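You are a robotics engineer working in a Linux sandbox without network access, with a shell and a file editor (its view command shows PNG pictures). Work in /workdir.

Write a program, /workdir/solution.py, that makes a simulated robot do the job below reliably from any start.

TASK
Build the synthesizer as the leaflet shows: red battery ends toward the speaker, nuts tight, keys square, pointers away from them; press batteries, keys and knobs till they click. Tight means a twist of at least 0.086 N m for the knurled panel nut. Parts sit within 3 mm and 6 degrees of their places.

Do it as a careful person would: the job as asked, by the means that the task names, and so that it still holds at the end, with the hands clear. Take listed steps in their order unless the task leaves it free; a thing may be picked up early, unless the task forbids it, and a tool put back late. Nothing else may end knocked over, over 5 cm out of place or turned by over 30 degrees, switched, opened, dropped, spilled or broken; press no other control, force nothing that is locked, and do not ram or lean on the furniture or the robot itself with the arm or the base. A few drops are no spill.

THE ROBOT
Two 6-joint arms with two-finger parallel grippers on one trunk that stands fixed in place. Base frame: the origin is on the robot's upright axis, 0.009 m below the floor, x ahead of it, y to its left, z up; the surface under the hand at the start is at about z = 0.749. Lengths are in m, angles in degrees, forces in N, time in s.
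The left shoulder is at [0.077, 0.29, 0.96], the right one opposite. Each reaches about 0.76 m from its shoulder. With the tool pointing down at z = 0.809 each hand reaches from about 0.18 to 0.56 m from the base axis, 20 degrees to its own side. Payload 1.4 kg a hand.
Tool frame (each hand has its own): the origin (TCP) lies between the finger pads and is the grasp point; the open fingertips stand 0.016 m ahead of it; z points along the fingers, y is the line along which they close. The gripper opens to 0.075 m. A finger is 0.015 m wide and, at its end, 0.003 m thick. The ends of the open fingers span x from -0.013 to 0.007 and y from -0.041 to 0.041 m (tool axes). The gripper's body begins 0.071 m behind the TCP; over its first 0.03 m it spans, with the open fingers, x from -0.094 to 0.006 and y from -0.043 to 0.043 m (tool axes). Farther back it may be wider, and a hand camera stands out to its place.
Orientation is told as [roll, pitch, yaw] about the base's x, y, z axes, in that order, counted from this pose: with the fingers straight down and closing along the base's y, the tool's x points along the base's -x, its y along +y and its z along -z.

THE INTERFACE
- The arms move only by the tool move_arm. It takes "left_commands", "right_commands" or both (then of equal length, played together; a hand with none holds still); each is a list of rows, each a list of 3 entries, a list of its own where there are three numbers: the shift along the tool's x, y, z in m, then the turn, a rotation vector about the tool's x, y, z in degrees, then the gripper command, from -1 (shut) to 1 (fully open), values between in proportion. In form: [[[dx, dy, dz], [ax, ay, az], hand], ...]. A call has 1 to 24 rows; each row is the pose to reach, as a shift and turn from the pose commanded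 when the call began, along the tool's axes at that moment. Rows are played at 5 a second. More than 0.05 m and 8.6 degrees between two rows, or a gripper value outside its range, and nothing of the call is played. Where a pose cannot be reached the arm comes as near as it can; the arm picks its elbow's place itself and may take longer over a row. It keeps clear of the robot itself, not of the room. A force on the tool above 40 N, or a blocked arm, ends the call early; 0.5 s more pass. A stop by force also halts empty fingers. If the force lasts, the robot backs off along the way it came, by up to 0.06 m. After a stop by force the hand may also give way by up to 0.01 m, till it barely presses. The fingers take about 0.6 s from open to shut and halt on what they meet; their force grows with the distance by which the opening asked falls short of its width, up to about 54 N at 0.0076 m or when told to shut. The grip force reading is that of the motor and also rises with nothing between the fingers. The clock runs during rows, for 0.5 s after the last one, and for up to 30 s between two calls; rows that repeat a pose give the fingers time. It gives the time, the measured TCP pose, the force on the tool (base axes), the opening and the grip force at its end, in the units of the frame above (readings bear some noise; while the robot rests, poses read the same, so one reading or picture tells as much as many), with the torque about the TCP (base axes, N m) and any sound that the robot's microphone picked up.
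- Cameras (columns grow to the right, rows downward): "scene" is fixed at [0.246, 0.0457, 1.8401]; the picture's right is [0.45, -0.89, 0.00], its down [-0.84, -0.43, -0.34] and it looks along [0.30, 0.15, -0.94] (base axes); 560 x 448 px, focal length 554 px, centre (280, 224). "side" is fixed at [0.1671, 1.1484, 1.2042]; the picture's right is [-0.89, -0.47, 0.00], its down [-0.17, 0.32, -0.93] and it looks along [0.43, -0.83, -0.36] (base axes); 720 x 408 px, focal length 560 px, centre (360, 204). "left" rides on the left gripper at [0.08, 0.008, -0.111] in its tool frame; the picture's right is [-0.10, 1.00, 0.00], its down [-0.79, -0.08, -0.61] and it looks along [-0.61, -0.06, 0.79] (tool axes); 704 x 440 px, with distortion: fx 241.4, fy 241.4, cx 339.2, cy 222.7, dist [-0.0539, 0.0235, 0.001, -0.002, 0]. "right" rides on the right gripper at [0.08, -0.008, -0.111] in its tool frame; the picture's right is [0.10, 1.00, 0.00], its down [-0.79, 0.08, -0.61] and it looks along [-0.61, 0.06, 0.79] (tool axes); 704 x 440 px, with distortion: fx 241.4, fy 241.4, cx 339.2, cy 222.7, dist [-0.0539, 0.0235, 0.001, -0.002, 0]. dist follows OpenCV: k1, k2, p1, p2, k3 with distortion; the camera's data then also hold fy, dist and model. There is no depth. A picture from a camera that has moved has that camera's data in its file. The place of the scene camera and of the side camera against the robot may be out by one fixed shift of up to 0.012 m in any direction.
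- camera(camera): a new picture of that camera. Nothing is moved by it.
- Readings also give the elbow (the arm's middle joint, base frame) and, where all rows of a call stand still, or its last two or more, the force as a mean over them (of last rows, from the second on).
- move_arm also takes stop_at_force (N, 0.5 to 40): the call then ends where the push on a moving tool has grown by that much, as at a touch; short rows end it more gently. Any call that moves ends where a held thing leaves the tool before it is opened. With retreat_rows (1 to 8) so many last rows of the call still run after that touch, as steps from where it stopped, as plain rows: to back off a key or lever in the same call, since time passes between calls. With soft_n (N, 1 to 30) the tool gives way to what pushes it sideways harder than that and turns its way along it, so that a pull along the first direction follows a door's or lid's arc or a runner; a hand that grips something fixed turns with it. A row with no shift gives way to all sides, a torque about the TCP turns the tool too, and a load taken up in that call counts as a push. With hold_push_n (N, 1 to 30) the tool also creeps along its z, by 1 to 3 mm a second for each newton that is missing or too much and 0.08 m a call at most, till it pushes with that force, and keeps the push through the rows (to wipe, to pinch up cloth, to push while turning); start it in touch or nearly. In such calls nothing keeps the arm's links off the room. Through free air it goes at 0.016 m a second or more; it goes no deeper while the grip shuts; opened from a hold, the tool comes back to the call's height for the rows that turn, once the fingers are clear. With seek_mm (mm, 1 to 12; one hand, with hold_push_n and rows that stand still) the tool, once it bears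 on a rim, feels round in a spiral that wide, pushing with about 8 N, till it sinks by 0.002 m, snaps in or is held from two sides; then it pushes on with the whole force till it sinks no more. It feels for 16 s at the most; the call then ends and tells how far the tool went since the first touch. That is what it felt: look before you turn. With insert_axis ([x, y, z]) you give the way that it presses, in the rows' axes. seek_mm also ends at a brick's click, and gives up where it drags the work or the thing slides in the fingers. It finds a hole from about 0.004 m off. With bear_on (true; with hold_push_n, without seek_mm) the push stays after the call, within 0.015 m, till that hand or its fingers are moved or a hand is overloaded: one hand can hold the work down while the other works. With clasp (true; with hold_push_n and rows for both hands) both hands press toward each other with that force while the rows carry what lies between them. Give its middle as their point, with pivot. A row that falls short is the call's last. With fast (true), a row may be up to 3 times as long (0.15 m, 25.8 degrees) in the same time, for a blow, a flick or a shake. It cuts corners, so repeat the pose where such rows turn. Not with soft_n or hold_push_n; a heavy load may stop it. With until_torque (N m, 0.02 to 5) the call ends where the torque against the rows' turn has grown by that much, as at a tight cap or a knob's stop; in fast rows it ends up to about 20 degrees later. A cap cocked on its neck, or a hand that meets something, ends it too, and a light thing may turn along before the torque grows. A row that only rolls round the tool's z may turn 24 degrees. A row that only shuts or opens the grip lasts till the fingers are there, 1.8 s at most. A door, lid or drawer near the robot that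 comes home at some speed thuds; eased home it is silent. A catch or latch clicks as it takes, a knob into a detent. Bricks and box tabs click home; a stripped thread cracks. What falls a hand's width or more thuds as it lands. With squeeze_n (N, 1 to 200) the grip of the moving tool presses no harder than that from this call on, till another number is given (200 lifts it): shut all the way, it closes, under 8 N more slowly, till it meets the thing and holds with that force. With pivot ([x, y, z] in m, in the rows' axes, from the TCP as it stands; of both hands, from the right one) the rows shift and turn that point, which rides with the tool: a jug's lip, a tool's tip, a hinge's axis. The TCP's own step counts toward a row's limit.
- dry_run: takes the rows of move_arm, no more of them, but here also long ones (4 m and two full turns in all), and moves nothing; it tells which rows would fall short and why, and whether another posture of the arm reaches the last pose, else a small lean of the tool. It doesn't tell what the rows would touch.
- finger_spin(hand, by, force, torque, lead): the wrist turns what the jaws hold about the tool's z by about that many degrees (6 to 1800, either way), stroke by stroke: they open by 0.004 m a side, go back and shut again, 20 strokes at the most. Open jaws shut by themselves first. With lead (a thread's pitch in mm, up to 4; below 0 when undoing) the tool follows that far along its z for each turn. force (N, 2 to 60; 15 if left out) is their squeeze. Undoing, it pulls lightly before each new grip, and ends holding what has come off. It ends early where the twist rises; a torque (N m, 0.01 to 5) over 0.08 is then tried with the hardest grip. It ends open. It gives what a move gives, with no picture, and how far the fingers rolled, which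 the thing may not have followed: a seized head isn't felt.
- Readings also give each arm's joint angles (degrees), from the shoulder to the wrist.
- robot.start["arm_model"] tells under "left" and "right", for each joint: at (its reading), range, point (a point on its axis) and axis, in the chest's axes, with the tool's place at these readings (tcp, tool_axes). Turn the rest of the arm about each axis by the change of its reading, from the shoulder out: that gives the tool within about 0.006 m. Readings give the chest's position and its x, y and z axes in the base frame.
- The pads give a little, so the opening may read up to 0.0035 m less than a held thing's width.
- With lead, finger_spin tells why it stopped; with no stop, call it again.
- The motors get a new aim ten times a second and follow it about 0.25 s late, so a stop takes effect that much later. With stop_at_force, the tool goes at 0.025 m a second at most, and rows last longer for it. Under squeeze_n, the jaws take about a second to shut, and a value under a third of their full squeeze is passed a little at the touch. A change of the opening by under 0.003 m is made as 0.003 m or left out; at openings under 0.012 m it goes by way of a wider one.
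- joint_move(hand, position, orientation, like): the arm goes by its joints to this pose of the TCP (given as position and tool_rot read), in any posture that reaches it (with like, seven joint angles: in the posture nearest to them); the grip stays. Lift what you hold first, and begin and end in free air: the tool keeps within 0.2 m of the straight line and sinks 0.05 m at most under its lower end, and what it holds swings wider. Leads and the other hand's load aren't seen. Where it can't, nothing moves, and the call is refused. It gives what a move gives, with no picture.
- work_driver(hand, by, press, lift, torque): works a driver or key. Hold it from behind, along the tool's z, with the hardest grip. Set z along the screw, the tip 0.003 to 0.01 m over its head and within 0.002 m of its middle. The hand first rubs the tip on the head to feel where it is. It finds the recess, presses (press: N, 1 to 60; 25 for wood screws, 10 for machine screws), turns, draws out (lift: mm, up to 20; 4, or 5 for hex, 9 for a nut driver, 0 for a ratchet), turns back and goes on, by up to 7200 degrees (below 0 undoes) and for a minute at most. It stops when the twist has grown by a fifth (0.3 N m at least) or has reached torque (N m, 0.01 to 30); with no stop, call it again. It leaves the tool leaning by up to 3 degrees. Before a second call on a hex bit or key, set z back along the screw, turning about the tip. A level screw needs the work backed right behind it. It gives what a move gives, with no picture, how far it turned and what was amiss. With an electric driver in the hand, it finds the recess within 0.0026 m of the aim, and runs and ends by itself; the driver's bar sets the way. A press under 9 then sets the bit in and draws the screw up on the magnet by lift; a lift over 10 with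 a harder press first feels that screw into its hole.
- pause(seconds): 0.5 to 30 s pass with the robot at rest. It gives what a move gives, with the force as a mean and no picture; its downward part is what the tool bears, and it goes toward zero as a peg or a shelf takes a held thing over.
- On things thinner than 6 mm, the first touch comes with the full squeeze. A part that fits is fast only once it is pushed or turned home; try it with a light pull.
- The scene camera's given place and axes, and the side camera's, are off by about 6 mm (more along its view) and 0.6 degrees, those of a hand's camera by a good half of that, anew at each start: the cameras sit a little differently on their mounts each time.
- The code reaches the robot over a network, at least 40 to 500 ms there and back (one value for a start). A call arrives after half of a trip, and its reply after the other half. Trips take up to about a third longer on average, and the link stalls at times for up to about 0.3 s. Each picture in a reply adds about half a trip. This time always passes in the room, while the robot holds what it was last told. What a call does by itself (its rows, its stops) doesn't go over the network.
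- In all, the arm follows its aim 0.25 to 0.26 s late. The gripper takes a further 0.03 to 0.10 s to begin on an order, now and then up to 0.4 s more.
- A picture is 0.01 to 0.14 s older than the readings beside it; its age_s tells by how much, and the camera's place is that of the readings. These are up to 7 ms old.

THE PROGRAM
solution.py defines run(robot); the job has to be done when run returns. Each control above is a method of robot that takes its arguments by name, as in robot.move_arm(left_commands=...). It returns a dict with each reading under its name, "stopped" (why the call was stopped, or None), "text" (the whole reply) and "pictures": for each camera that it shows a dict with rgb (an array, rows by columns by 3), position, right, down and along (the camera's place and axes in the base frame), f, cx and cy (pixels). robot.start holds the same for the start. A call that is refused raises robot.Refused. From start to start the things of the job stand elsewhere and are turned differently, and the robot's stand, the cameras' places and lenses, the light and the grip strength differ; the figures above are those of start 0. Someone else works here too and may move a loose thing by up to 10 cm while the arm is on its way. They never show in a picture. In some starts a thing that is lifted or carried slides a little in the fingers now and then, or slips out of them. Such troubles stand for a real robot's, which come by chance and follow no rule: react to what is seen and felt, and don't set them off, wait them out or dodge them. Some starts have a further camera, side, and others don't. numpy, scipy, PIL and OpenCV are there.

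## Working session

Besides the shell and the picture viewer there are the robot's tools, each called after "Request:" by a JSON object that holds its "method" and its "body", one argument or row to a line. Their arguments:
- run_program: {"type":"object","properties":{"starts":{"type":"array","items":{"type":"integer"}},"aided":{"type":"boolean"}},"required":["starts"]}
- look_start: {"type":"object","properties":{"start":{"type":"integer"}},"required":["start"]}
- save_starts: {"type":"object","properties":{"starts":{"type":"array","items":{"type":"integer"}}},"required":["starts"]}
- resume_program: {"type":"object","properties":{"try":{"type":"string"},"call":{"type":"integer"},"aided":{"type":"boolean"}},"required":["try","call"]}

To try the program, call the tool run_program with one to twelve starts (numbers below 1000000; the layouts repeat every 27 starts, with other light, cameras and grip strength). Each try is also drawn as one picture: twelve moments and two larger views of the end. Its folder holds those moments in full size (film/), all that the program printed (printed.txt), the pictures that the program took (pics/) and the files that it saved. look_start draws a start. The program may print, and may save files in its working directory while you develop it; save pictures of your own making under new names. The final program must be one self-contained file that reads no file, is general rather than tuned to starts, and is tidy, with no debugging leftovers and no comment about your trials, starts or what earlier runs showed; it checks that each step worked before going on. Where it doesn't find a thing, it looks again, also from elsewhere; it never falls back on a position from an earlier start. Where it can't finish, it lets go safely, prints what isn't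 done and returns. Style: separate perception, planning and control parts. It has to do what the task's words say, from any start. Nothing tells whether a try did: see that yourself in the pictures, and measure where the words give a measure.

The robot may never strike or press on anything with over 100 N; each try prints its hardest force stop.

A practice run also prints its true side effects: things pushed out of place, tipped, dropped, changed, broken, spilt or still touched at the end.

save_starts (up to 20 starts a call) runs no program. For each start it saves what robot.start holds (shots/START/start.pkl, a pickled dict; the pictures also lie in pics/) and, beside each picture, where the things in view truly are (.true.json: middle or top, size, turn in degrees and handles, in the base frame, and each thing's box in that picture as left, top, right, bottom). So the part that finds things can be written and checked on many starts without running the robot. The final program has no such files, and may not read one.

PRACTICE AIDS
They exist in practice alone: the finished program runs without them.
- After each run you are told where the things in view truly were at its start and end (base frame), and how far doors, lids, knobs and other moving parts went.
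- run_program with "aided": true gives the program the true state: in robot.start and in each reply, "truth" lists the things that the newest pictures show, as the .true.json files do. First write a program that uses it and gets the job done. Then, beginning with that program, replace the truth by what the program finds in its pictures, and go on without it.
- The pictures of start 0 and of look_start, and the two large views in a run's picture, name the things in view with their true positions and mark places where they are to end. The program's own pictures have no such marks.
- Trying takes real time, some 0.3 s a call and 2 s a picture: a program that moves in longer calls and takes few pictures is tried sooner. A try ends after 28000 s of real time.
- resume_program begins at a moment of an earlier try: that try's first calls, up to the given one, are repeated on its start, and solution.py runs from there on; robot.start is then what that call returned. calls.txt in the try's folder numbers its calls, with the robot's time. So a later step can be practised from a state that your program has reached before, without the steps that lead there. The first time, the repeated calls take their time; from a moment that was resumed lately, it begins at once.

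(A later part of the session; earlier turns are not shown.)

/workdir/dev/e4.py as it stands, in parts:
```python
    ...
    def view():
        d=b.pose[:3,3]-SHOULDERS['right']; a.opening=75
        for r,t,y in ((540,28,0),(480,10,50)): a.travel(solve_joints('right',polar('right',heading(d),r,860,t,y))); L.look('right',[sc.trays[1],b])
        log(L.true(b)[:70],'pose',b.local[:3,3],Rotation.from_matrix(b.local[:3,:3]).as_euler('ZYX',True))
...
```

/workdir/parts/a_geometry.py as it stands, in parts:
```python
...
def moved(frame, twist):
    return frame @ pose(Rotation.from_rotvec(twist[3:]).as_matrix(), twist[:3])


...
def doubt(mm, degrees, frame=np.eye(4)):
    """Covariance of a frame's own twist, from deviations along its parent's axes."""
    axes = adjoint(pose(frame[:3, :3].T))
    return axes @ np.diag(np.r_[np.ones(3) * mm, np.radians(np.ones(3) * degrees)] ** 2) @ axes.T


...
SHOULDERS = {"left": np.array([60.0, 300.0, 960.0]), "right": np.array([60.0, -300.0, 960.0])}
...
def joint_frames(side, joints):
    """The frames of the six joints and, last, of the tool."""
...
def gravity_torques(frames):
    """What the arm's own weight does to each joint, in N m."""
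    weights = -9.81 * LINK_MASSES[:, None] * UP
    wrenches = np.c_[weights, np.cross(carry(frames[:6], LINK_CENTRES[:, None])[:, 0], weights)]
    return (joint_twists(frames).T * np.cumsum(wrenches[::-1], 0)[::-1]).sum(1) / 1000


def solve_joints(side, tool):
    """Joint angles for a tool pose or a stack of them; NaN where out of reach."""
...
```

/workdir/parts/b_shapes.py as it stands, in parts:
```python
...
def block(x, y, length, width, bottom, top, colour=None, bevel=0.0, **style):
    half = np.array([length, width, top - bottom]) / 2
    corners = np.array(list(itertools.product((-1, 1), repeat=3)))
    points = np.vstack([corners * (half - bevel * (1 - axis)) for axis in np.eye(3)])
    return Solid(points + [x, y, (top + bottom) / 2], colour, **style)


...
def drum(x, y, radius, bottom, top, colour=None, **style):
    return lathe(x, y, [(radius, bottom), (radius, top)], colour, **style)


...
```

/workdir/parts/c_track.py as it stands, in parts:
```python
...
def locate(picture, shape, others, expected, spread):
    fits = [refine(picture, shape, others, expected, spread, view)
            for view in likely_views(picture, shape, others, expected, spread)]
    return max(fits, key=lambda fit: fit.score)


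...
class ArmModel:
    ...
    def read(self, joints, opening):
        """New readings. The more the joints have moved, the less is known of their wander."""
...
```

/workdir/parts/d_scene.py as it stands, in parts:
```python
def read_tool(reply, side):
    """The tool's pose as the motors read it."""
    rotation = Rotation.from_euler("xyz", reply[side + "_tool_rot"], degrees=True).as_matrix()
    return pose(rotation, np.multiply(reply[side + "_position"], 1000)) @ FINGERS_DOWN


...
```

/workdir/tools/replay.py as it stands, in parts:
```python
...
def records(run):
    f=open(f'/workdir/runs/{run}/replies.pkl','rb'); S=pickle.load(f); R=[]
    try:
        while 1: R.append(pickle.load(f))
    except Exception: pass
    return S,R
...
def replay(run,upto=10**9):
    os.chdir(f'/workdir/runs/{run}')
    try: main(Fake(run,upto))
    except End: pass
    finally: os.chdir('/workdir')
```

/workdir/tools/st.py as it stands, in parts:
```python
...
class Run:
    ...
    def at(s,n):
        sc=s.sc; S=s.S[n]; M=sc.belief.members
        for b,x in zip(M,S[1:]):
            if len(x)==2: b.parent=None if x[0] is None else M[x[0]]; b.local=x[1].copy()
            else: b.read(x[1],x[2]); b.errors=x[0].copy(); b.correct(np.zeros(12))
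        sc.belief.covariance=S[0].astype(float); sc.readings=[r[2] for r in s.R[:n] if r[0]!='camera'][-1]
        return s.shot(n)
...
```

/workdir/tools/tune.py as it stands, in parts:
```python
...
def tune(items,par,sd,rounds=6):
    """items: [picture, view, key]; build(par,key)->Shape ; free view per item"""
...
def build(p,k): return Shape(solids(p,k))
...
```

View /tmp/a.png

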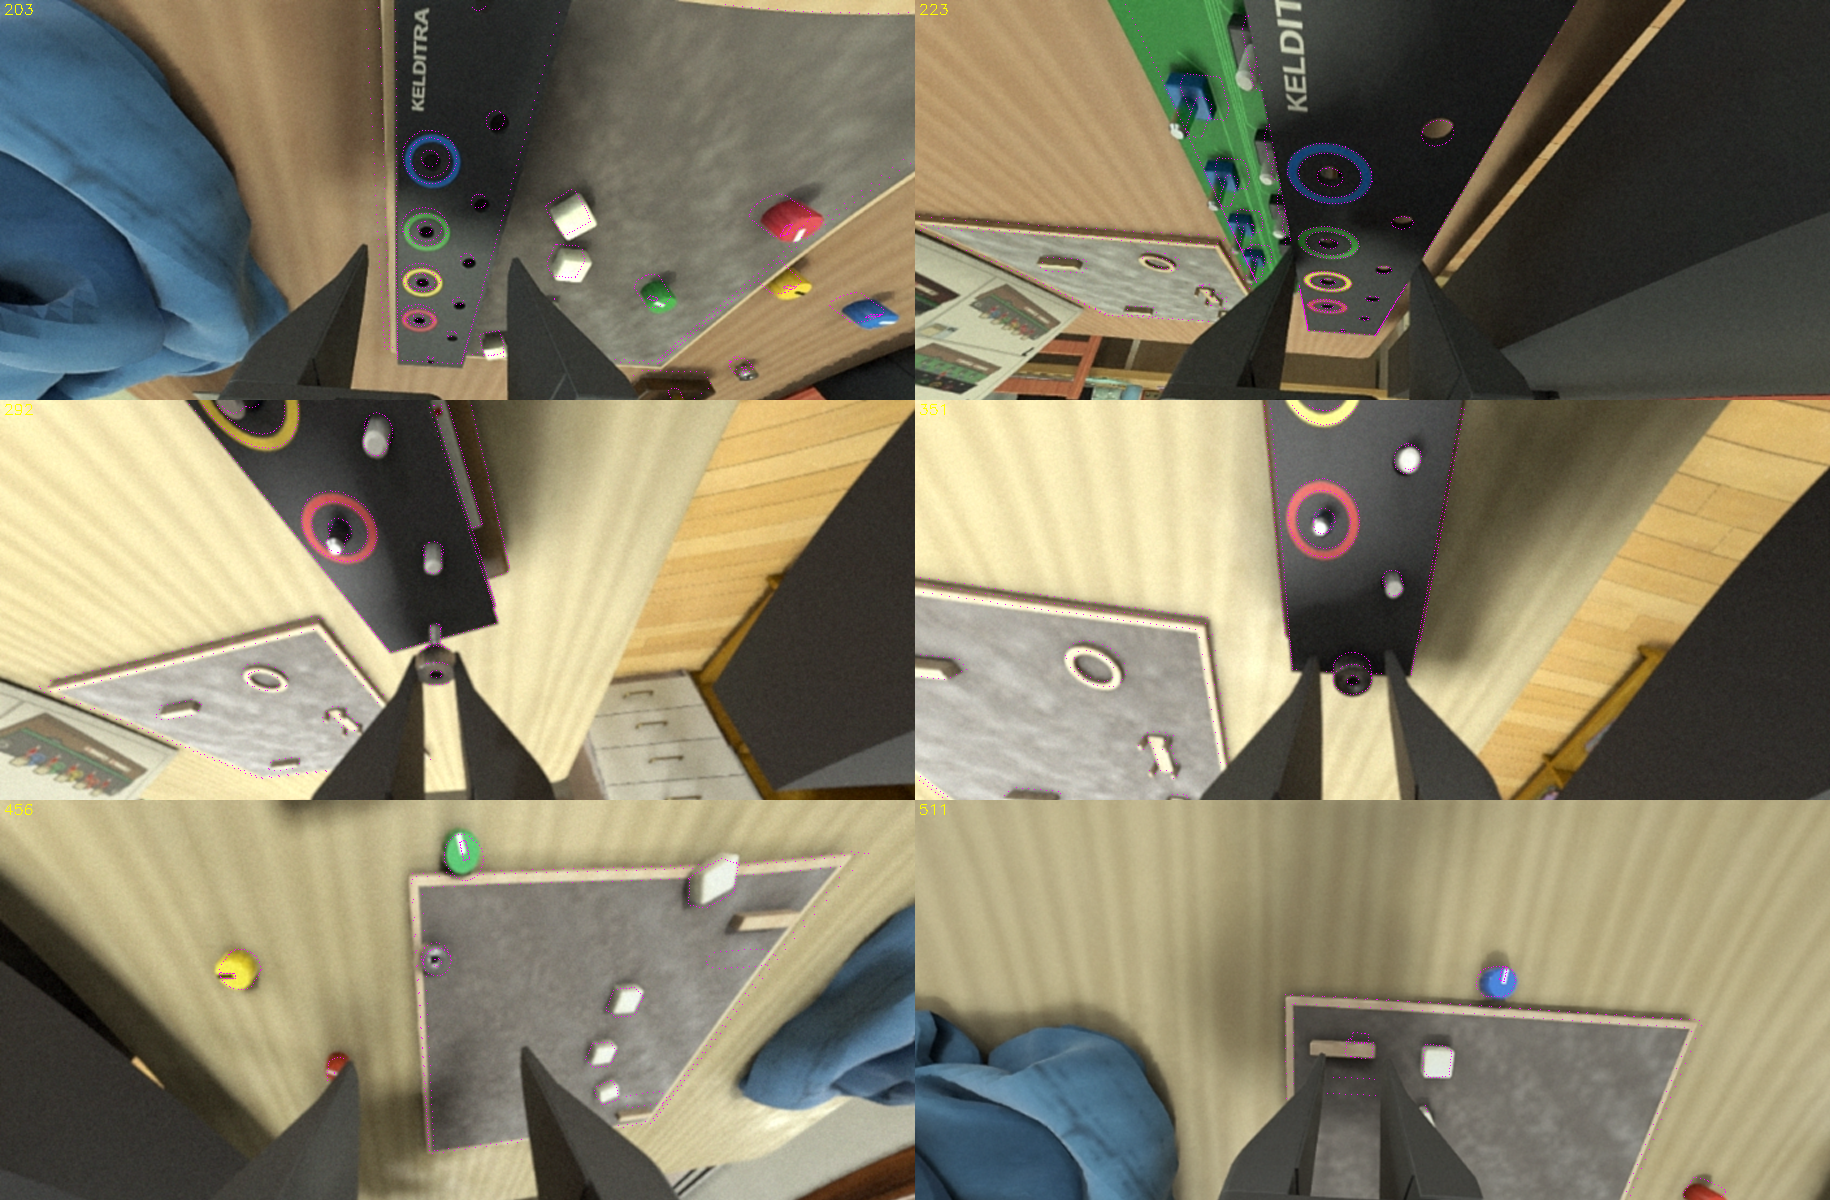

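```bash
cd /workdir && cat tools/tune.py; cat > /tmp/v.py <<'E'
exec(open('/workdir/tools/replay.py').read())
for run,rng in (('016_start24',range(264,282)),('016_start8',list(range(169,178))+list(range(211,220)))):
  S,R=records(run)
  for n in rng:
    name,kw,r=R[n-1]
    if name!='move_arm': continue
    h='left' if 'left_commands' in kw else 'right'
    print(n,len(kw[h+'_commands']),r['time'],solve_joints(h,read_tool(r,h)).round(1),[l[:150] for l in r['text'].split('\n') if l and not l.startswith(('left_','right_','chest','time'))])
E
python /tmp/v.py
```

```text
from scipy.spatial import cKDTree
def tune(items,par,sd,rounds=6):
    """items: [picture, view, key]; build(par,key)->Shape ; free view per item"""
    names=[k for k in par if sd.get(k,1.5)>0]; p0=dict(par)
    for it in range(rounds):
        span=(3,2.5,2,2,1.5,1.5,1.5,1.5)[it]; sh={k:build(par,k) for k in {i[2] for i in items}}
        dv={k:np.array([(points_of({**par,n:par[n]+.01},k)-sh[k].points)/.01 for n in names]) for k in sh}
        H=np.diag([1/sd.get(n,1.5)**2 for n in names]); g=H@[p0[n]-par[n] for n in names]; back=[]; sc=[]
        for I in items:
            pic,view,k=I; S=sh[k]; o=Outline(pic,S,view,[],1.5)
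            if not o.usable: continue
            a,d=S.edges[:,0],S.edges[:,1]-S.edges[:,0]; t=(((o.points[:,None]-a)*d).sum(2)/(d*d).sum(1)).clip(0,1); e=norm(a+t[...,None]*d-o.points[:,None],axis=2).argmin(1); t=t[np.arange(len(e)),e][:,None]
            iv=cKDTree(S.points).query(S.edges[e])[1]; D=dv[k][:,iv[:,0]]*(1-t)+dv[k][:,iv[:,1]]*t
            f,nr,st=o.match(view,span); M=o.motion(view,nr); miss=((f-pic.project(carry(view,o.points)))*nr).sum(1); J=(D*M[:,:3]).sum(2).T
            w=2*st/(1+(miss/(.4*span))**2)**2; A=inv(M.T*w@M+inv(doubt(3,2))); B=M.T*w@J; c=M.T*w@miss
            H+=J.T*w@J-B.T@A@B; g+=J.T*w@miss-B.T@A@c; back.append((I,A,B,c)); sc.append((st*np.exp(-.8*miss**2)).mean())
        dp=np.linalg.solve(H,g)
        for I,A,B,c in back: I[1]=moved(I[1],A@(c-B@dp))
        for n,x in zip(names,dp): par[n]+=x
        if it in(0,rounds-1): print('score',np.mean(sc).round(3),len(sc))
    print(' '.join(f'{n}={par[n]:.1f}'+('?' if s>.35 else '') for n,s in zip(names,np.sqrt(np.diag(inv(H)))) if '#' not in n))
class _Pts:
    def __init__(s,points,colour=None,**k): s.points=np.array(points,float); s.colour=colour
def build(p,k): return Shape(solids(p,k))
def points_of(p,k):
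    global Solid
    old=Solid; Solid=_Pts
    try: return np.vstack([s.points for s in solids(p,k)])
    finally: Solid=old
def show(I,par,s=3):
    pic,view,k=I; im=cv2.resize(pic.rgb,None,fx=s,fy=s,interpolation=cv2.INTER_CUBIC); o=Outline(pic,build(par,k),view,[],2/s); u=((o.in_picture(view)[0]+.5)*s).astype(int); im[u[:,1],u[:,0]]=(0,255,255); return im
265 22 611.4 [-49.6   7.3 110.5  62.2  -0.2  -0.2] ["right joints allow a turn about the tool's z of: [120.0, -120.0]"]
266 24 617.1 [-51.7  65.9  34.   55.9  -1.1  -3.8] ["left joints allow a turn about the tool's z of: [120.0, -110.0]"]
267 5 618.9 [-62.7  74.9  26.3  54.6  -1.3  -4.2] ["left joints allow a turn about the tool's z of: [120.0, -110.0]"]
269 16 623.4 [-62.8  76.5  26.4  56.1  -1.5  -5.5] ["left joints allow a turn about the tool's z of: [120.0, -110.0]"]
270 14 627.0 [-63.   75.1  27.7  55.5  -1.6  -5.5] ["left joints allow a turn about the tool's z of: [120.0, -110.0]"]
271 14 630.5 [-63.   75.7  27.4  55.7  -1.5  -5.5] ["left joints allow a turn about the tool's z of: [120.0, -110.0]"]
273 16 635.0 [-62.8  75.7  31.6  51.3  -1.2  -5.5] ["left joints allow a turn about the tool's z of: [120.0, -110.0]"]
274 14 638.8 [-62.8  76.5  30.5  51.5  -1.   -5.6] ["left joints allow a turn about the tool's z of: [120.0, -110.0]"]
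275 2 640.1 [-62.9  76.4  30.7  51.4  -0.9  -5.6] ["left joints allow a turn about the tool's z of: [120.0, -110.0]"]
276 3 641.5 [-62.9  76.3  26.   57.7  -0.9  -5.5] ["left joints allow a turn about the tool's z of: [120.0, -110.0]"]
277 23 647.0 [  2.    0.4 134.8  39.2 -20.  -72.7] ["left joints allow a turn about the tool's z of: [210.0, -40.0]"]
279 17 651.7 [  2.1   4.  138.5  32.4 -20.1 -73.5] ["left joints allow a turn about the tool's z of: [210.0, -40.0]"]
280 14 655.3 [  2.1   3.7 138.5  32.4 -20.1 -73.3] ["left joints allow a turn about the tool's z of: [210.0, -40.0]"]
281 14 658.9 [  2.1   3.9 138.4  32.4 -20.1 -73.5] ["left joints allow a turn about the tool's z of: [210.0, -40.0]"]
169 24 331.6 [ -1.9  69.7  30.9  83.3 -17.6  94.6] ["left joints allow a turn about the tool's z of: [20.0, 0.0]"]
170 3 332.9 [ -2.6  73.   31.   83.4 -18.4 100.6] ["left joints allow a turn about the tool's z of: [10.0, 0.0]"]
172 16 337.2 [ -3.6  73.8  35.8  78.9 -19.  100.7] ["left joints allow a turn about the tool's z of: [10.0, -10.0]"]
173 14 340.9 [ -3.7  74.   33.9  79.6 -18.7 100.8] ["left joints allow a turn about the tool's z of: [10.0, -10.0]"]
174 14 344.4 [ -3.6  74.5  35.2  79.1 -19.  100.6] ["left joints allow a turn about the tool's z of: [10.0, -10.0]"]
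176 15 348.5 [ -3.2  74.8  36.1  76.6 -19.  100.7] ["left joints allow a turn about the tool's z of: [10.0, -10.0]"]
177 14 352.0 [ -3.3  74.3  38.2  75.2 -18.8 100.6] ["left joints allow a turn about the tool's z of: [10.0, -10.0]"]
212 9 426.4 [ 10.8  62.   49.4  63.4 -28.8 -74.6] ["right joints allow a turn about the tool's z of: [40.0, -40.0]"]
214 16 430.7 [ 10.6  64.1  51.4  60.2 -29.2 -74.7] ["right joints allow a turn about the tool's z of: [40.0, -40.0]"]
215 14 434.3 [ 10.7  64.   51.7  60.2 -29.3 -74.9] ["right joints allow a turn about the tool's z of: [40.0, -40.0]"]
216 14 437.8 [ 10.7  63.6  52.5  59.4 -29.5 -74.8] ["right joints allow a turn about the tool's z of: [50.0, -40.0]"]
218 15 442.0 [ 10.9  64.5  54.   56.6 -29.4 -74.5] ["right joints allow a turn about the tool's z of: [50.0, -40.0]"]
219 14 445.5 [ 11.   64.4  54.   57.2 -29.5 -74.5] ["right joints allow a turn about the tool's z of: [50.0, -40.0]"]
```

```bash
cd /workdir && cat > tools/lag.py <<'E'
exec(open('/workdir/tools/replay.py').read())
def lags(run):
  S,R=records(run); A={h:read_tool(S,h) for h in SHOULDERS}; out=[]
  for n,(name,kw,r) in enumerate(R,1):
    if isinstance(r,str): continue
    if name=='joint_move': h=kw['hand']; A[h]=read_tool({h+'_position':kw['position'],h+'_tool_rot':kw['orientation']},h); continue
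    if name!='move_arm': continue
    h='left' if 'left_commands' in kw else 'right'; rows=kw[h+'_commands']; P=np.array([moved(A[h],np.r_[np.multiply(x[0],1000),np.radians(x[1])]) for x in rows]); Q=solve_joints(h,P); A[h]=P[-1]; T=read_tool(r,h)
    if r['stopped']: A[h]=T
    sh=len(Q)>12 and (np.diff(Q[-6:,0])[1:]*np.diff(Q[-6:,0])[:-1]<0).all()
    out.append((n,h,sh,Q,Q[-1]-solve_joints(h,T),T[:3,3]-A[h][:3,3]))
  return out
if __name__=='__main__':
  for n,h,sh,Q,lag,d in lags(sys.argv[1]):
    if int(sys.argv[2])<=n<=int(sys.argv[3]): print(n,h[0],'S' if sh else ' ',Q[-1].round().astype(int),'min3',Q[:,2].min().round(),'max4',Q[:,3].max().round(),lag.round(1),d.round(1))
E
python tools/lag.py 016_start8 163 228
```

```text
163 l   [ 2 44 74 39 -2 37] min3 74.0 max4 55.0 [ 0.   0.7 -0.2 -0.5 -0.1  0.1] [-2.  -0.6  4. ]
165 l   [ 7 48 67 44  0  2] min3 67.0 max4 44.0 [ 0.1  0.5 -0.3  0.2  0.2 -0.4] [ 0.5 -0.1  3.2]
167 l   [ 13  45  73  40   3 -34] min3 68.0 max4 43.0 [ 0.2 -0.9  0.5 -0.4  0.2 -0.4] [-1.  -1.  -5.8]
169 l   [ -2  69  32  83 -18  95] min3 32.0 max4 83.0 [-0.2 -0.4  0.8 -0.5 -0.3  0.5] [-0.5  1.3 -0.5]
170 l   [ -3  74  31  83 -19 101] min3 31.0 max4 83.0 [-0.2  0.6  0.5 -0.4 -0.4  0.1] [1.3 0.4 6.5]
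172 l S [ -4  73  36  79 -19 101] min3 32.0 max4 82.0 [-0.  -0.3 -0.2 -0.2  0.1  0. ] [-2.4  0.6 -3. ]
173 l S [ -4  74  36  79 -19 101] min3 34.0 max4 80.0 [ 0.1 -0.5  1.8 -0.9 -0.2 -0.1] [ 2.6 -1.1  3.1]
174 l S [ -4  73  36  78 -19 101] min3 35.0 max4 79.0 [ 0.1 -1.   0.8 -0.7  0.1  0.1] [-1.8 -0.1 -4.5]
176 l S [ -3  75  37  76 -19 101] min3 36.0 max4 77.0 [ 0.  -0.1  0.9 -0.6  0.  -0. ] [ 1.5 -0.2  2.8]
177 l S [ -3  74  38  75 -19 101] min3 37.0 max4 76.0 [-0.1 -0.1  0.3 -0.1 -0.1  0. ] [0.6 0.3 0.6]
178 l   [ -3  74  38  75 -19 101] min3 38.0 max4 75.0 [-0.1  0.   0.   0.4  0.   0. ] [1.6 0.7 0.1]
179 l   [ -3  72  35  80 -19 101] min3 35.0 max4 80.0 [ 0.  -1.6  0.2  0.1  0.1  0.1] [ -3.4   0.3 -12.3]
180 l   [-56  22 114  63 -10  33] min3 35.0 max4 81.0 [-0.3 -0.7  0.5  0.1 -0.2 -0.2] [ 1.5 -0.9 -2. ]
182 l S [-49  30 109  59 -12  40] min3 107.0 max4 62.0 [-0.2 -0.3 -0.1  0.3 -0.3 -0.2] [ 0.2  0.3 -2.4]
183 l S [-49  30 109  59 -12  40] min3 107.0 max4 60.0 [-0.  -0.3 -0.   0.4 -0.4 -0.1] [-0.2 -1.2 -2.3]
184 l S [-49  30 108  59 -12  40] min3 107.0 max4 60.0 [-0.  -0.3 -0.   0.4 -0.3  0. ] [-0.5 -0.6 -2.4]
186 l S [-50  31 106  61 -12  39] min3 105.0 max4 62.0 [-0.1 -0.4 -0.   0.3 -0.4 -0.1] [-0.7 -0.5 -2.6]
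187 l S [-50  31 106  61 -12  39] min3 105.0 max4 62.0 [-0.1 -0.3  0.   0.3 -0.3 -0.1] [-0.1 -0.7 -2. ]
189 l S [-50  37 107  55 -11  40] min3 105.0 max4 61.0 [ 0.3  0.9 -0.2 -0.4  0.6  0.7] [0.  0.  4.9]
190 l   [-50  35 108  55 -12  39] min3 107.0 max4 55.0 [-0.1 -0.   0.3 -0.5  0.1  0.3] [0.5 0.3 1.4]
191 l   [-50  35 108  55 -12  39] min3 108.0 max4 55.0 [-0.  -0.1  0.4 -0.6  0.1  0.3] [0.2 0.2 1.4]
192 l   [-50  31 106  61 -12  39] min3 106.0 max4 61.0 [-0.1 -0.5 -0.5  0.6  0.1  0.1] [-0.8  2.2 -4.1]
194 l   [ 46   7 111  63   0   2] min3 105.0 max4 64.0 [ 0.4 -0.6  0.3  0.1  0.4 -0.1] [ 1.7  1.2 -1.3]
195 l   [ 50   6 111  63   0   0] min3 111.0 max4 63.0 [ 0.2 -0.5  0.1  0.2  0.2 -0.2] [ 0.7  0.8 -1.7]
196 r   [10 42 79 37 -3 37] min3 79.0 max4 60.0 [ 0.5 -0.3  0.6 -0.5 -0.3  0.8] [ 1.5 -5.2  0.1]
198 r   [17 44 73 41  0  0] min3 73.0 max4 41.0 [ 0.5 -0.5  0.5  0.2  0.1 -0. ] [ 3.5 -3.7 -1.2]
200 r   [ 23  41  79  37   3 -36] min3 74.0 max4 40.0 [ 0.6 -1.5  0.4  0.5  0.2  0.1] [ 2.8 -4.  -9.8]
202 r   [ 16  68  36  75 -10 -72] min3 36.0 max4 75.0 [ 0.3 -1.   1.6 -0.4 -0.8  0.1] [ 3.5 -3.9 -1.9]
204 r   [ 16  68  36  75 -10 -72] min3 36.0 max4 75.0 [ 0.3 -1.   1.6 -0.4 -0.8  0.1] [ 3.5 -3.9 -1.8]
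205 r   [ 16  69  31  80 -10 -72] min3 31.0 max4 80.0 [ 0.2 -0.9  1.5 -0.2 -0.6  0. ] [ 3.6 -3.2 -1.7]
206 r   [10 41 81 37 -3 40] min3 31.0 max4 80.0 [ 0.2 -1.6  1.  -0.2  0.   0.9] [ 1.4 -1.6 -8.2]
208 r   [18 51 60 53  0 -5] min3 60.0 max4 53.0 [ 0.8 -0.1  0.   0.7  0.4  0.1] [ 4.1 -4.6 -0.8]
210 r   [ 24  40  83  35   3 -45] min3 63.0 max4 51.0 [ 0.7 -1.5  1.  -0.1  0.2 -0.1] [ 3.4 -4.1 -7.6]
212 r   [ 11  62  51  63 -30 -75] min3 45.0 max4 70.0 [ 0.3 -0.5  1.8 -0.7 -0.8 -0. ] [ 5.4 -4.   3.1]
214 r S [ 11  63  53  59 -30 -75] min3 50.0 max4 62.0 [ 0.4 -1.4  1.8 -0.8 -0.4  0.2] [ 2.9 -4.4 -4.3]
215 r S [ 11  62  54  59 -30 -74] min3 52.0 max4 60.0 [ 0.4 -1.5  2.  -1.  -0.4  0.4] [ 2.6 -4.1 -5. ]
216 r S [ 11  62  54  59 -30 -74] min3 53.0 max4 60.0 [ 0.4 -1.5  1.5 -0.4 -0.3  0.4] [ 3.3 -4.3 -6. ]
218 r S [ 11  63  55  57 -30 -74] min3 54.0 max4 58.0 [ 0.4 -1.2  1.1 -0.  -0.3  0.2] [ 3.4 -4.3 -5.9]
219 r S [ 11  63  56  56 -30 -74] min3 54.0 max4 57.0 [ 0.4 -1.4  1.8 -0.8 -0.2  0.3] [ 2.8 -3.8 -4.5]
220 r   [ 11  63  56  56 -30 -74] min3 56.0 max4 56.0 [ 0.5 -1.4  1.5 -0.3 -0.2  0.4] [ 4.  -4.3 -5.2]
221 r   [ 11  61  53  61 -30 -74] min3 53.0 max4 61.0 [ 0.4 -2.4  0.9 -0.2 -0.2  0.4] [ -1.4  -4.8 -16.7]
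222 r   [ 65  33  94  27 -13 -22] min3 47.0 max4 69.0 [ 0.7 -1.5 -0.4  0.4  0.2  0.5] [  3.5  -5.8 -13.5]
224 r   [ 11  61  52  62 -30 -74] min3 46.0 max4 69.0 [ 0.5 -0.8  1.3 -0.3 -0.8  0.2] [ 4.4 -5.8 -1.8]
226 r S [ 11  64  55  56 -30 -74] min3 51.0 max4 62.0 [ 0.5 -0.9  1.4 -0.5 -0.4  0.2] [ 3.9 -4.7 -2.1]
227 r   [ 11  64  55  56 -30 -74] min3 55.0 max4 56.0 [ 0.5 -0.9  1.4 -0.5 -0.4  0.2] [ 4.1 -4.5 -2. ]
228 r   [ 11  61  52  62 -30 -74] min3 52.0 max4 62.0 [ 0.5 -1.9  0.4  0.4 -0.4  0.2] [ -0.1  -5.8 -14.5]
```

```bash
cd /workdir && cat > /tmp/v.py <<'E'
exec(open('/workdir/tools/lag.py').read().split("if __name__")[0])
for run in ('016_start8','016_start24'):
  L=lags(run)
  for h in SHOULDERS:
    for a in range(0,700,50):
        v=[l for l in L if l[1]==h and a<=l[0]<a+50]
        if len(v)>3: print(run,h,a,len(v),np.median([l[5] for l in v],0).round(1),np.median([l[4] for l in v],0).round(1))
  for l in L:
    if l[2] and l[3][-1,2]<70 and l[1]=='left' and '24' in run: print(l[0],l[3][-1].round().astype(int),l[4].round(1),l[5].round(1))
E
python /tmp/v.py
```

```text
016_start8 left 0 15 [-0.5  0.2  2.2] [-0.1  0.2  0.2  0.1  0.  -0.2]
016_start8 left 50 32 [-0.5 -0.4 -0.1] [ 0.1 -0.1 -0.   0.  -0.   0.1]
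016_start8 left 100 34 [-0.5 -0.  -0.3] [-0.  -0.  -0.  -0.1 -0.1  0. ]
016_start8 left 150 34 [-0.   0.1 -1.1] [-0.  -0.3  0.1 -0.  -0.   0. ]
016_start8 left 200 13 [ 1.2 -1.6  3.1] [-0.   0.6  0.4 -0.4 -0.1  0. ]
016_start8 left 250 31 [ 1.5 -0.9  3.4] [-0.   0.6  0.4 -0.4 -0.1 -0. ]
016_start8 left 300 31 [ 0.3 -0.8  0.4] [ 0.   0.6  0.1 -0.1 -0.  -0.1]
016_start8 left 350 33 [ 0.8 -0.7  3.9] [ 0.4  3.3  2.  -4.7  0.8  0.7]
016_start8 left 400 7 [-0.3  0.8 -9.8] [-0.1 -0.7 -1.   1.9 -0.4 -0.5]
016_start8 right 0 10 [ 0.2 -0.   0.7] [-0.   0.1  0.  -0.   0.1  0.1]
016_start8 right 200 21 [ 3.5 -4.3 -4.5] [ 0.4 -1.4  1.4 -0.3 -0.3  0.2]
016_start24 left 0 15 [0.3 0.3 1.5] [-0.1  0.1  0.1 -0.2 -0.1 -0.1]
016_start24 left 50 35 [-0.9  0.4 -0.1] [-0.  -0.1 -0.1 -0.  -0.  -0.1]
016_start24 left 100 35 [-0.9 -0.1 -1.1] [-0.   0.1 -0.1  0.1  0.   0. ]
016_start24 left 150 38 [-0.1 -0.  -0.5] [ 0.  -0.1  0.  -0.  -0.1  0. ]
016_start24 left 200 24 [-0.2 -0.4 -0.3] [ 0.  -0.2  0.  -0.1 -0.   0.1]
016_start24 left 250 27 [-0.3 -0.8 -0.2] [ 0.  -0.3  0.3 -0.3 -0.1  0. ]
016_start24 left 300 35 [ 0.1 -0.4 -0.8] [ 0.  -0.3  0.4 -0.2  0.  -0. ]
016_start24 left 350 41 [-0.2 -0.9 -0.3] [ 0.2 -0.2  0.3 -0.3 -0.1  0.3]
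016_start24 left 400 46 [ 0.3 -0.3  2.3] [-0.1  0.1  0.6 -1.4 -0.2  0.6]
016_start24 left 450 18 [-0.8 -0.  -1.6] [-0.1  0.  -0.2 -0.1 -0.1 -0. ]
016_start24 right 0 10 [-0.2 -0.2  0.6] [-0.  -0.1  0.1 -0.2  0.2 -0.1]
016_start24 right 200 10 [-0.8 -0.4  0.7] [ 0.   0.  -0.1  0.  -0.   0.1]
016_start24 right 250 11 [ 1.1 -0.9  0.9] [ 0.  -0.1  0.4 -0.3 -0.1 -0. ]
016_start24 right 300 4 [ 3.1 -0.5  2.7] [ 0.   0.2  0.5 -0.2 -0.1  0.1]
016_start24 right 450 8 [ 0.5  0.8 -1.1] [-0.1 -0.1  0.2 -0.1  0.3  0.2]
016_start24 right 500 31 [-0.5 -0.1  2.3] [-0.2  0.1 -0.1 -0.  -0.  -0.2]
016_start24 right 550 33 [0.2 0.4 2.3] [-0.   0.5  0.1 -0.1  0.1 -0.2]
016_start24 right 600 33 [-0.3  0.2  1.8] [-0.   0.3  0.1 -0.   0.2 -0.1]
016_start24 right 650 12 [1.2 1.  0.5] [ 0.   0.2  0.2  0.3  0.6 -0.1]
79 [ 2 60 62 59 -1 26] [-0.2 -0.3 -0.1 -0.  -0.  -0.1] [-2.   1.3 -2.9]
80 [ 2 60 62 59 -1 26] [-0.  -0.1  0.4 -0.4  0.1 -0.1] [0.6 0.4 1.2]
81 [ 2 60 62 59 -1 26] [ 0.  -0.  -0.3  0.1  0.1 -0.1] [-1.5  0.3 -1.2]
83 [ 2 61 62 56 -1 26] [-0.2 -0.1  0.4 -0.2 -0.2 -0.2] [1.1 0.7 0.4]
84 [ 2 61 63 56 -1 26] [-0.1 -0.1  0.2 -0.  -0.2 -0.1] [ 0.7  0.1 -0.1]
120 [ 37  64  51  60  -2 -68] [-0.   0.1 -0.9  0.6 -0.  -0.1] [-1.5 -1.1 -3.1]
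121 [ 37  64  51  60  -2 -68] [ 0.2  0.2 -0.1 -0.1  0.2  0.1] [ 0.6 -1.7  1. ]
122 [ 37  64  51  60  -2 -68] [ 0.1 -0.2 -0.4  0.3  0.   0.1] [-0.5 -1.5 -3. ]
124 [ 37  65  54  56  -2 -68] [-0.  -0.5  0.2  0.2 -0.2  0.1] [ 0.4 -0.1 -3.2]
125 [ 37  64  55  56  -2 -68] [-0.   0.1  0.1 -0.2  0.  -0.1] [-0.   0.3  1.7]
137 [ 27  60  61  58  -4 101] [-0.  -0.3  0.3 -0.5 -0.1  0. ] [-1.  -0.8 -1.2]
139 [ 27  61  64  54  -4 102] [-0.   0.1 -0.8  0.4  0.1  0.1] [-2.6 -0.9 -2.6]
140 [ 27  61  63  54  -4 102] [-0.1  0.2 -0.3 -0.1 -0.  -0.2] [-1.6  0.1  0.3]
210 [  8  69  42  67 -11 103] [-0.  -0.4  1.7 -1.2 -0.1 -0.1] [2.  0.4 4.3]
211 [  8  69  42  67 -11 103] [ 0.  -0.3  0.5 -0.6 -0.   0.1] [-1.  -0.3 -0.8]
212 [  8  69  42  67 -11 103] [ 0.  -0.6  1.3 -0.8 -0.   0.1] [ 0.5 -0.   0.2]
214 [  8  70  44  64 -11 103] [-0.1 -0.2  1.  -0.4 -0.1  0.1] [2.  1.1 2.4]
215 [  8  70  45  64 -11 103] [ 0.1  0.4 -0.4  0.4  0.1 -0.1] [ 1.1 -0.4  1.6]
269 [-63  76  28  55  -2  -5] [-0.1 -0.8  1.5 -0.8 -0.2  0. ] [ 1.  -0.3 -0.2]
270 [-63  76  28  55  -2  -5] [-0.   0.4  0.6 -0.4 -0.1  0. ] [ 0.9 -1.9  6.6]
271 [-63  76  28  55  -2  -6] [ 0.   0.1  0.9 -0.6 -0.1 -0. ] [ 0.6 -1.5  5. ]
273 [-63  76  32  51  -1  -6] [-0.1 -0.1  0.9 -0.4 -0.2  0. ] [ 1.  -1.8  3.3]
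274 [-63  75  33  50  -1  -6] [-0.1 -1.2  2.9 -1.1 -0.4  0.1] [ 1.9 -3.8  2.3]
308 [-63  75  32  51  -1  -5] [-0.1 -0.8  1.5 -0.9 -0.2  0.1] [-0.1 -0.1 -0.8]
323 [-73  73  39  61 -19 108] [-0.1 -0.5  1.1 -0.9 -0.1 -0. ] [0.3 0.2 0.1]
324 [-73  73  39  61 -19 108] [-0.  -0.8  1.5 -0.9 -0.2 -0.1] [-0.  -0.8 -1.3]
325 [-73  73  39  60 -19 108] [-0.1 -0.5  0.7 -0.7  0.  -0.1] [ 0.5  0.9 -1.4]
327 [-73  75  39  59 -19 108] [ 0.  -0.6  1.9 -1.1  0.  -0. ] [ 0.5 -2.5  3.3]
328 [-73  74  41  58 -19 108] [-0.1 -0.2  1.1 -0.7 -0.2 -0.1] [ 0.5 -1.4  2.3]
```

```bash
cd /workdir && cat > /tmp/v.py <<'E'
exec(open('/workdir/tools/lag.py').read().split("if __name__")[0])
for run,up in (('016_start8',190),('016_start24',700),('009_start5',999),('014_start6',100),('014_start20',100)):
  D=[[] for _ in range(6)]
  for n,h,sh,Q,lag,d in lags(run):
    if sh or n>up or len(Q)<3 or not np.isfinite(Q).all(): continue
    v=Q[-1]-Q[-3]; tq=gravity_torques(joint_frames(h,Q[-1]))
    for j in range(6):
        if abs(v[j])>2.5 and abs(lag[j])<3: D[j].append((abs(tq[j]),np.sign(v[j]),lag[j]))
  for j,bins in ((1,(0,4,7,9,11,20)),(2,(0,4,5,8))):
    d=np.array(D[j]); print(run,j+1,[(a,[np.median(x).round(2).item() if len(x:=d[(d[:,0]>=a)&(d[:,0]<b)&(d[:,1]==s),2]) else None for s in(1,-1)]) for a,b in zip(bins,bins[1:])])
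E
python /tmp/v.py
```

```text
016_start8 2 [(0, [None, None]), (4, [0.6, -0.57]), (7, [0.51, -0.62]), (9, [0.49, -0.6]), (11, [0.67, None])]
016_start8 3 [(0, [0.36, None]), (4, [0.25, -0.5]), (5, [0.4, -0.46])]
016_start24 2 [(0, [None, None]), (4, [0.41, -0.57]), (7, [0.62, -0.64]), (9, [0.44, -0.75]), (11, [0.46, None])]
016_start24 3 [(0, [0.55, None]), (4, [0.19, None]), (5, [0.41, -0.21])]
009_start5 2 [(0, [None, -0.5]), (4, [0.73, -0.52]), (7, [0.48, -0.65]), (9, [0.96, -0.76]), (11, [0.56, None])]
009_start5 3 [(0, [None, None]), (4, [0.31, None]), (5, [0.28, -0.62])]
014_start6 2 [(0, [None, None]), (4, [-0.21, -0.52]), (7, [-0.34, -0.96]), (9, [-0.18, -1.18]), (11, [0.15, None])]
014_start6 3 [(0, [None, None]), (4, [None, None]), (5, [0.69, -0.22])]
014_start20 2 [(0, [None, None]), (4, [None, -0.59]), (7, [-0.25, None]), (9, [-0.14, -0.64]), (11, [0.82, -0.94])]
014_start20 3 [(0, [None, None]), (4, [0.49, None]), (5, [0.4, -0.59])]
```

```bash
cd /workdir && cat > tools/tray.py <<'E'
exec(open('/workdir/tools/st.py').read().split("if __name__")[0]); exec(open('/workdir/tools/tune.py').read())
par=dict(L=274,W=260,H=8,l=264,w=250,rx=95,ry=103,rl=40,rw=8,rh=18,bx=47,by=75,bl=40,bw=8,bh=20,sx=-62,sy=-90,sr=17,si=12,sh=12,cx=-87.5,c1=78,c2=-7,cl=12.5,cw=44,ch=12,pa=9,pb=17,ph=20,LL=274,LW=260,Ll=264,Lw=250)
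def solids(p,side):
    g=type('P',(),p); L,W,l,w=(g.LL,g.LW,g.Ll,g.Lw) if side=='left' else (g.L,g.W,g.l,g.w)
    s=[block(0,0,L,W,0,g.H,creases=True,weight=.3),block(0,0,l,w,g.H,g.H+.05,'felt',weight=.3)]
    if side=='right': return s+[block(g.rx,k*g.ry,g.rl,g.rw,g.H,g.rh,'pine') for k in(-1,1)]
    s+=[block(g.bx,k*g.by,g.bl,g.bw,g.H,g.bh,'pine') for k in(-1,1)]+[drum(g.sx,g.sy,g.sr,g.H,g.sh,'pine'),drum(g.sx,g.sy,g.si,g.sh,g.sh+.05)]
    for y in (g.c1,g.c2): s+=[block(g.cx,y,g.cl,g.cw,g.H,g.ch,'pine')]+[block(g.cx+a*g.pa,y+b*g.pb,3,6,g.H,g.ph,'pine') for a in(-1,1) for b in(-1,1)]
    return s
items=[]
for run in ('016_start24','016_start8'):
    r=Run(run)
    for n in list(r.S)[20:]:
        sh=r.at(n)
        if sh.opening<70: continue
        for side,t in zip(SHOULDERS,r.sc.trays):
            f=locate(sh.picture,build(par,side),[],inv(r.sc.cameras[sh.side].pose)@t.pose,doubt(2,.5))
            if f.share>.4 and f.score>.45 and norm(f.view[:3,3])<380: sh.picture.blurs={}; items.append([sh.picture,f.view,side])
print(len(items),sum(i[2]=='left' for i in items)); items=items[::max(len(items)//60,1)]
tune(items,par,{k:4 for k in par},8)
E
python tools/tray.py
```

```text
49 13
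score 0.531 49
score 0.617 49
L=275.7? W=261.2? H=7.0 l=267.5? w=251.4? rx=93.6? ry=100.7 rl=47.9? rw=6.7 rh=20.5 bx=49.1? by=75.5 bl=41.2? bw=7.2 bh=17.7? sx=-60.2 sy=-90.5 sr=16.8 si=11.7 sh=11.7 cx=-85.1 c1=78.7 c2=-7.1 cl=11.1 cw=43.8 ch=10.8 pa=8.9 pb=17.2 ph=18.3 LL=271.2? LW=260.2? Ll=261.3? Lw=251.3?
```

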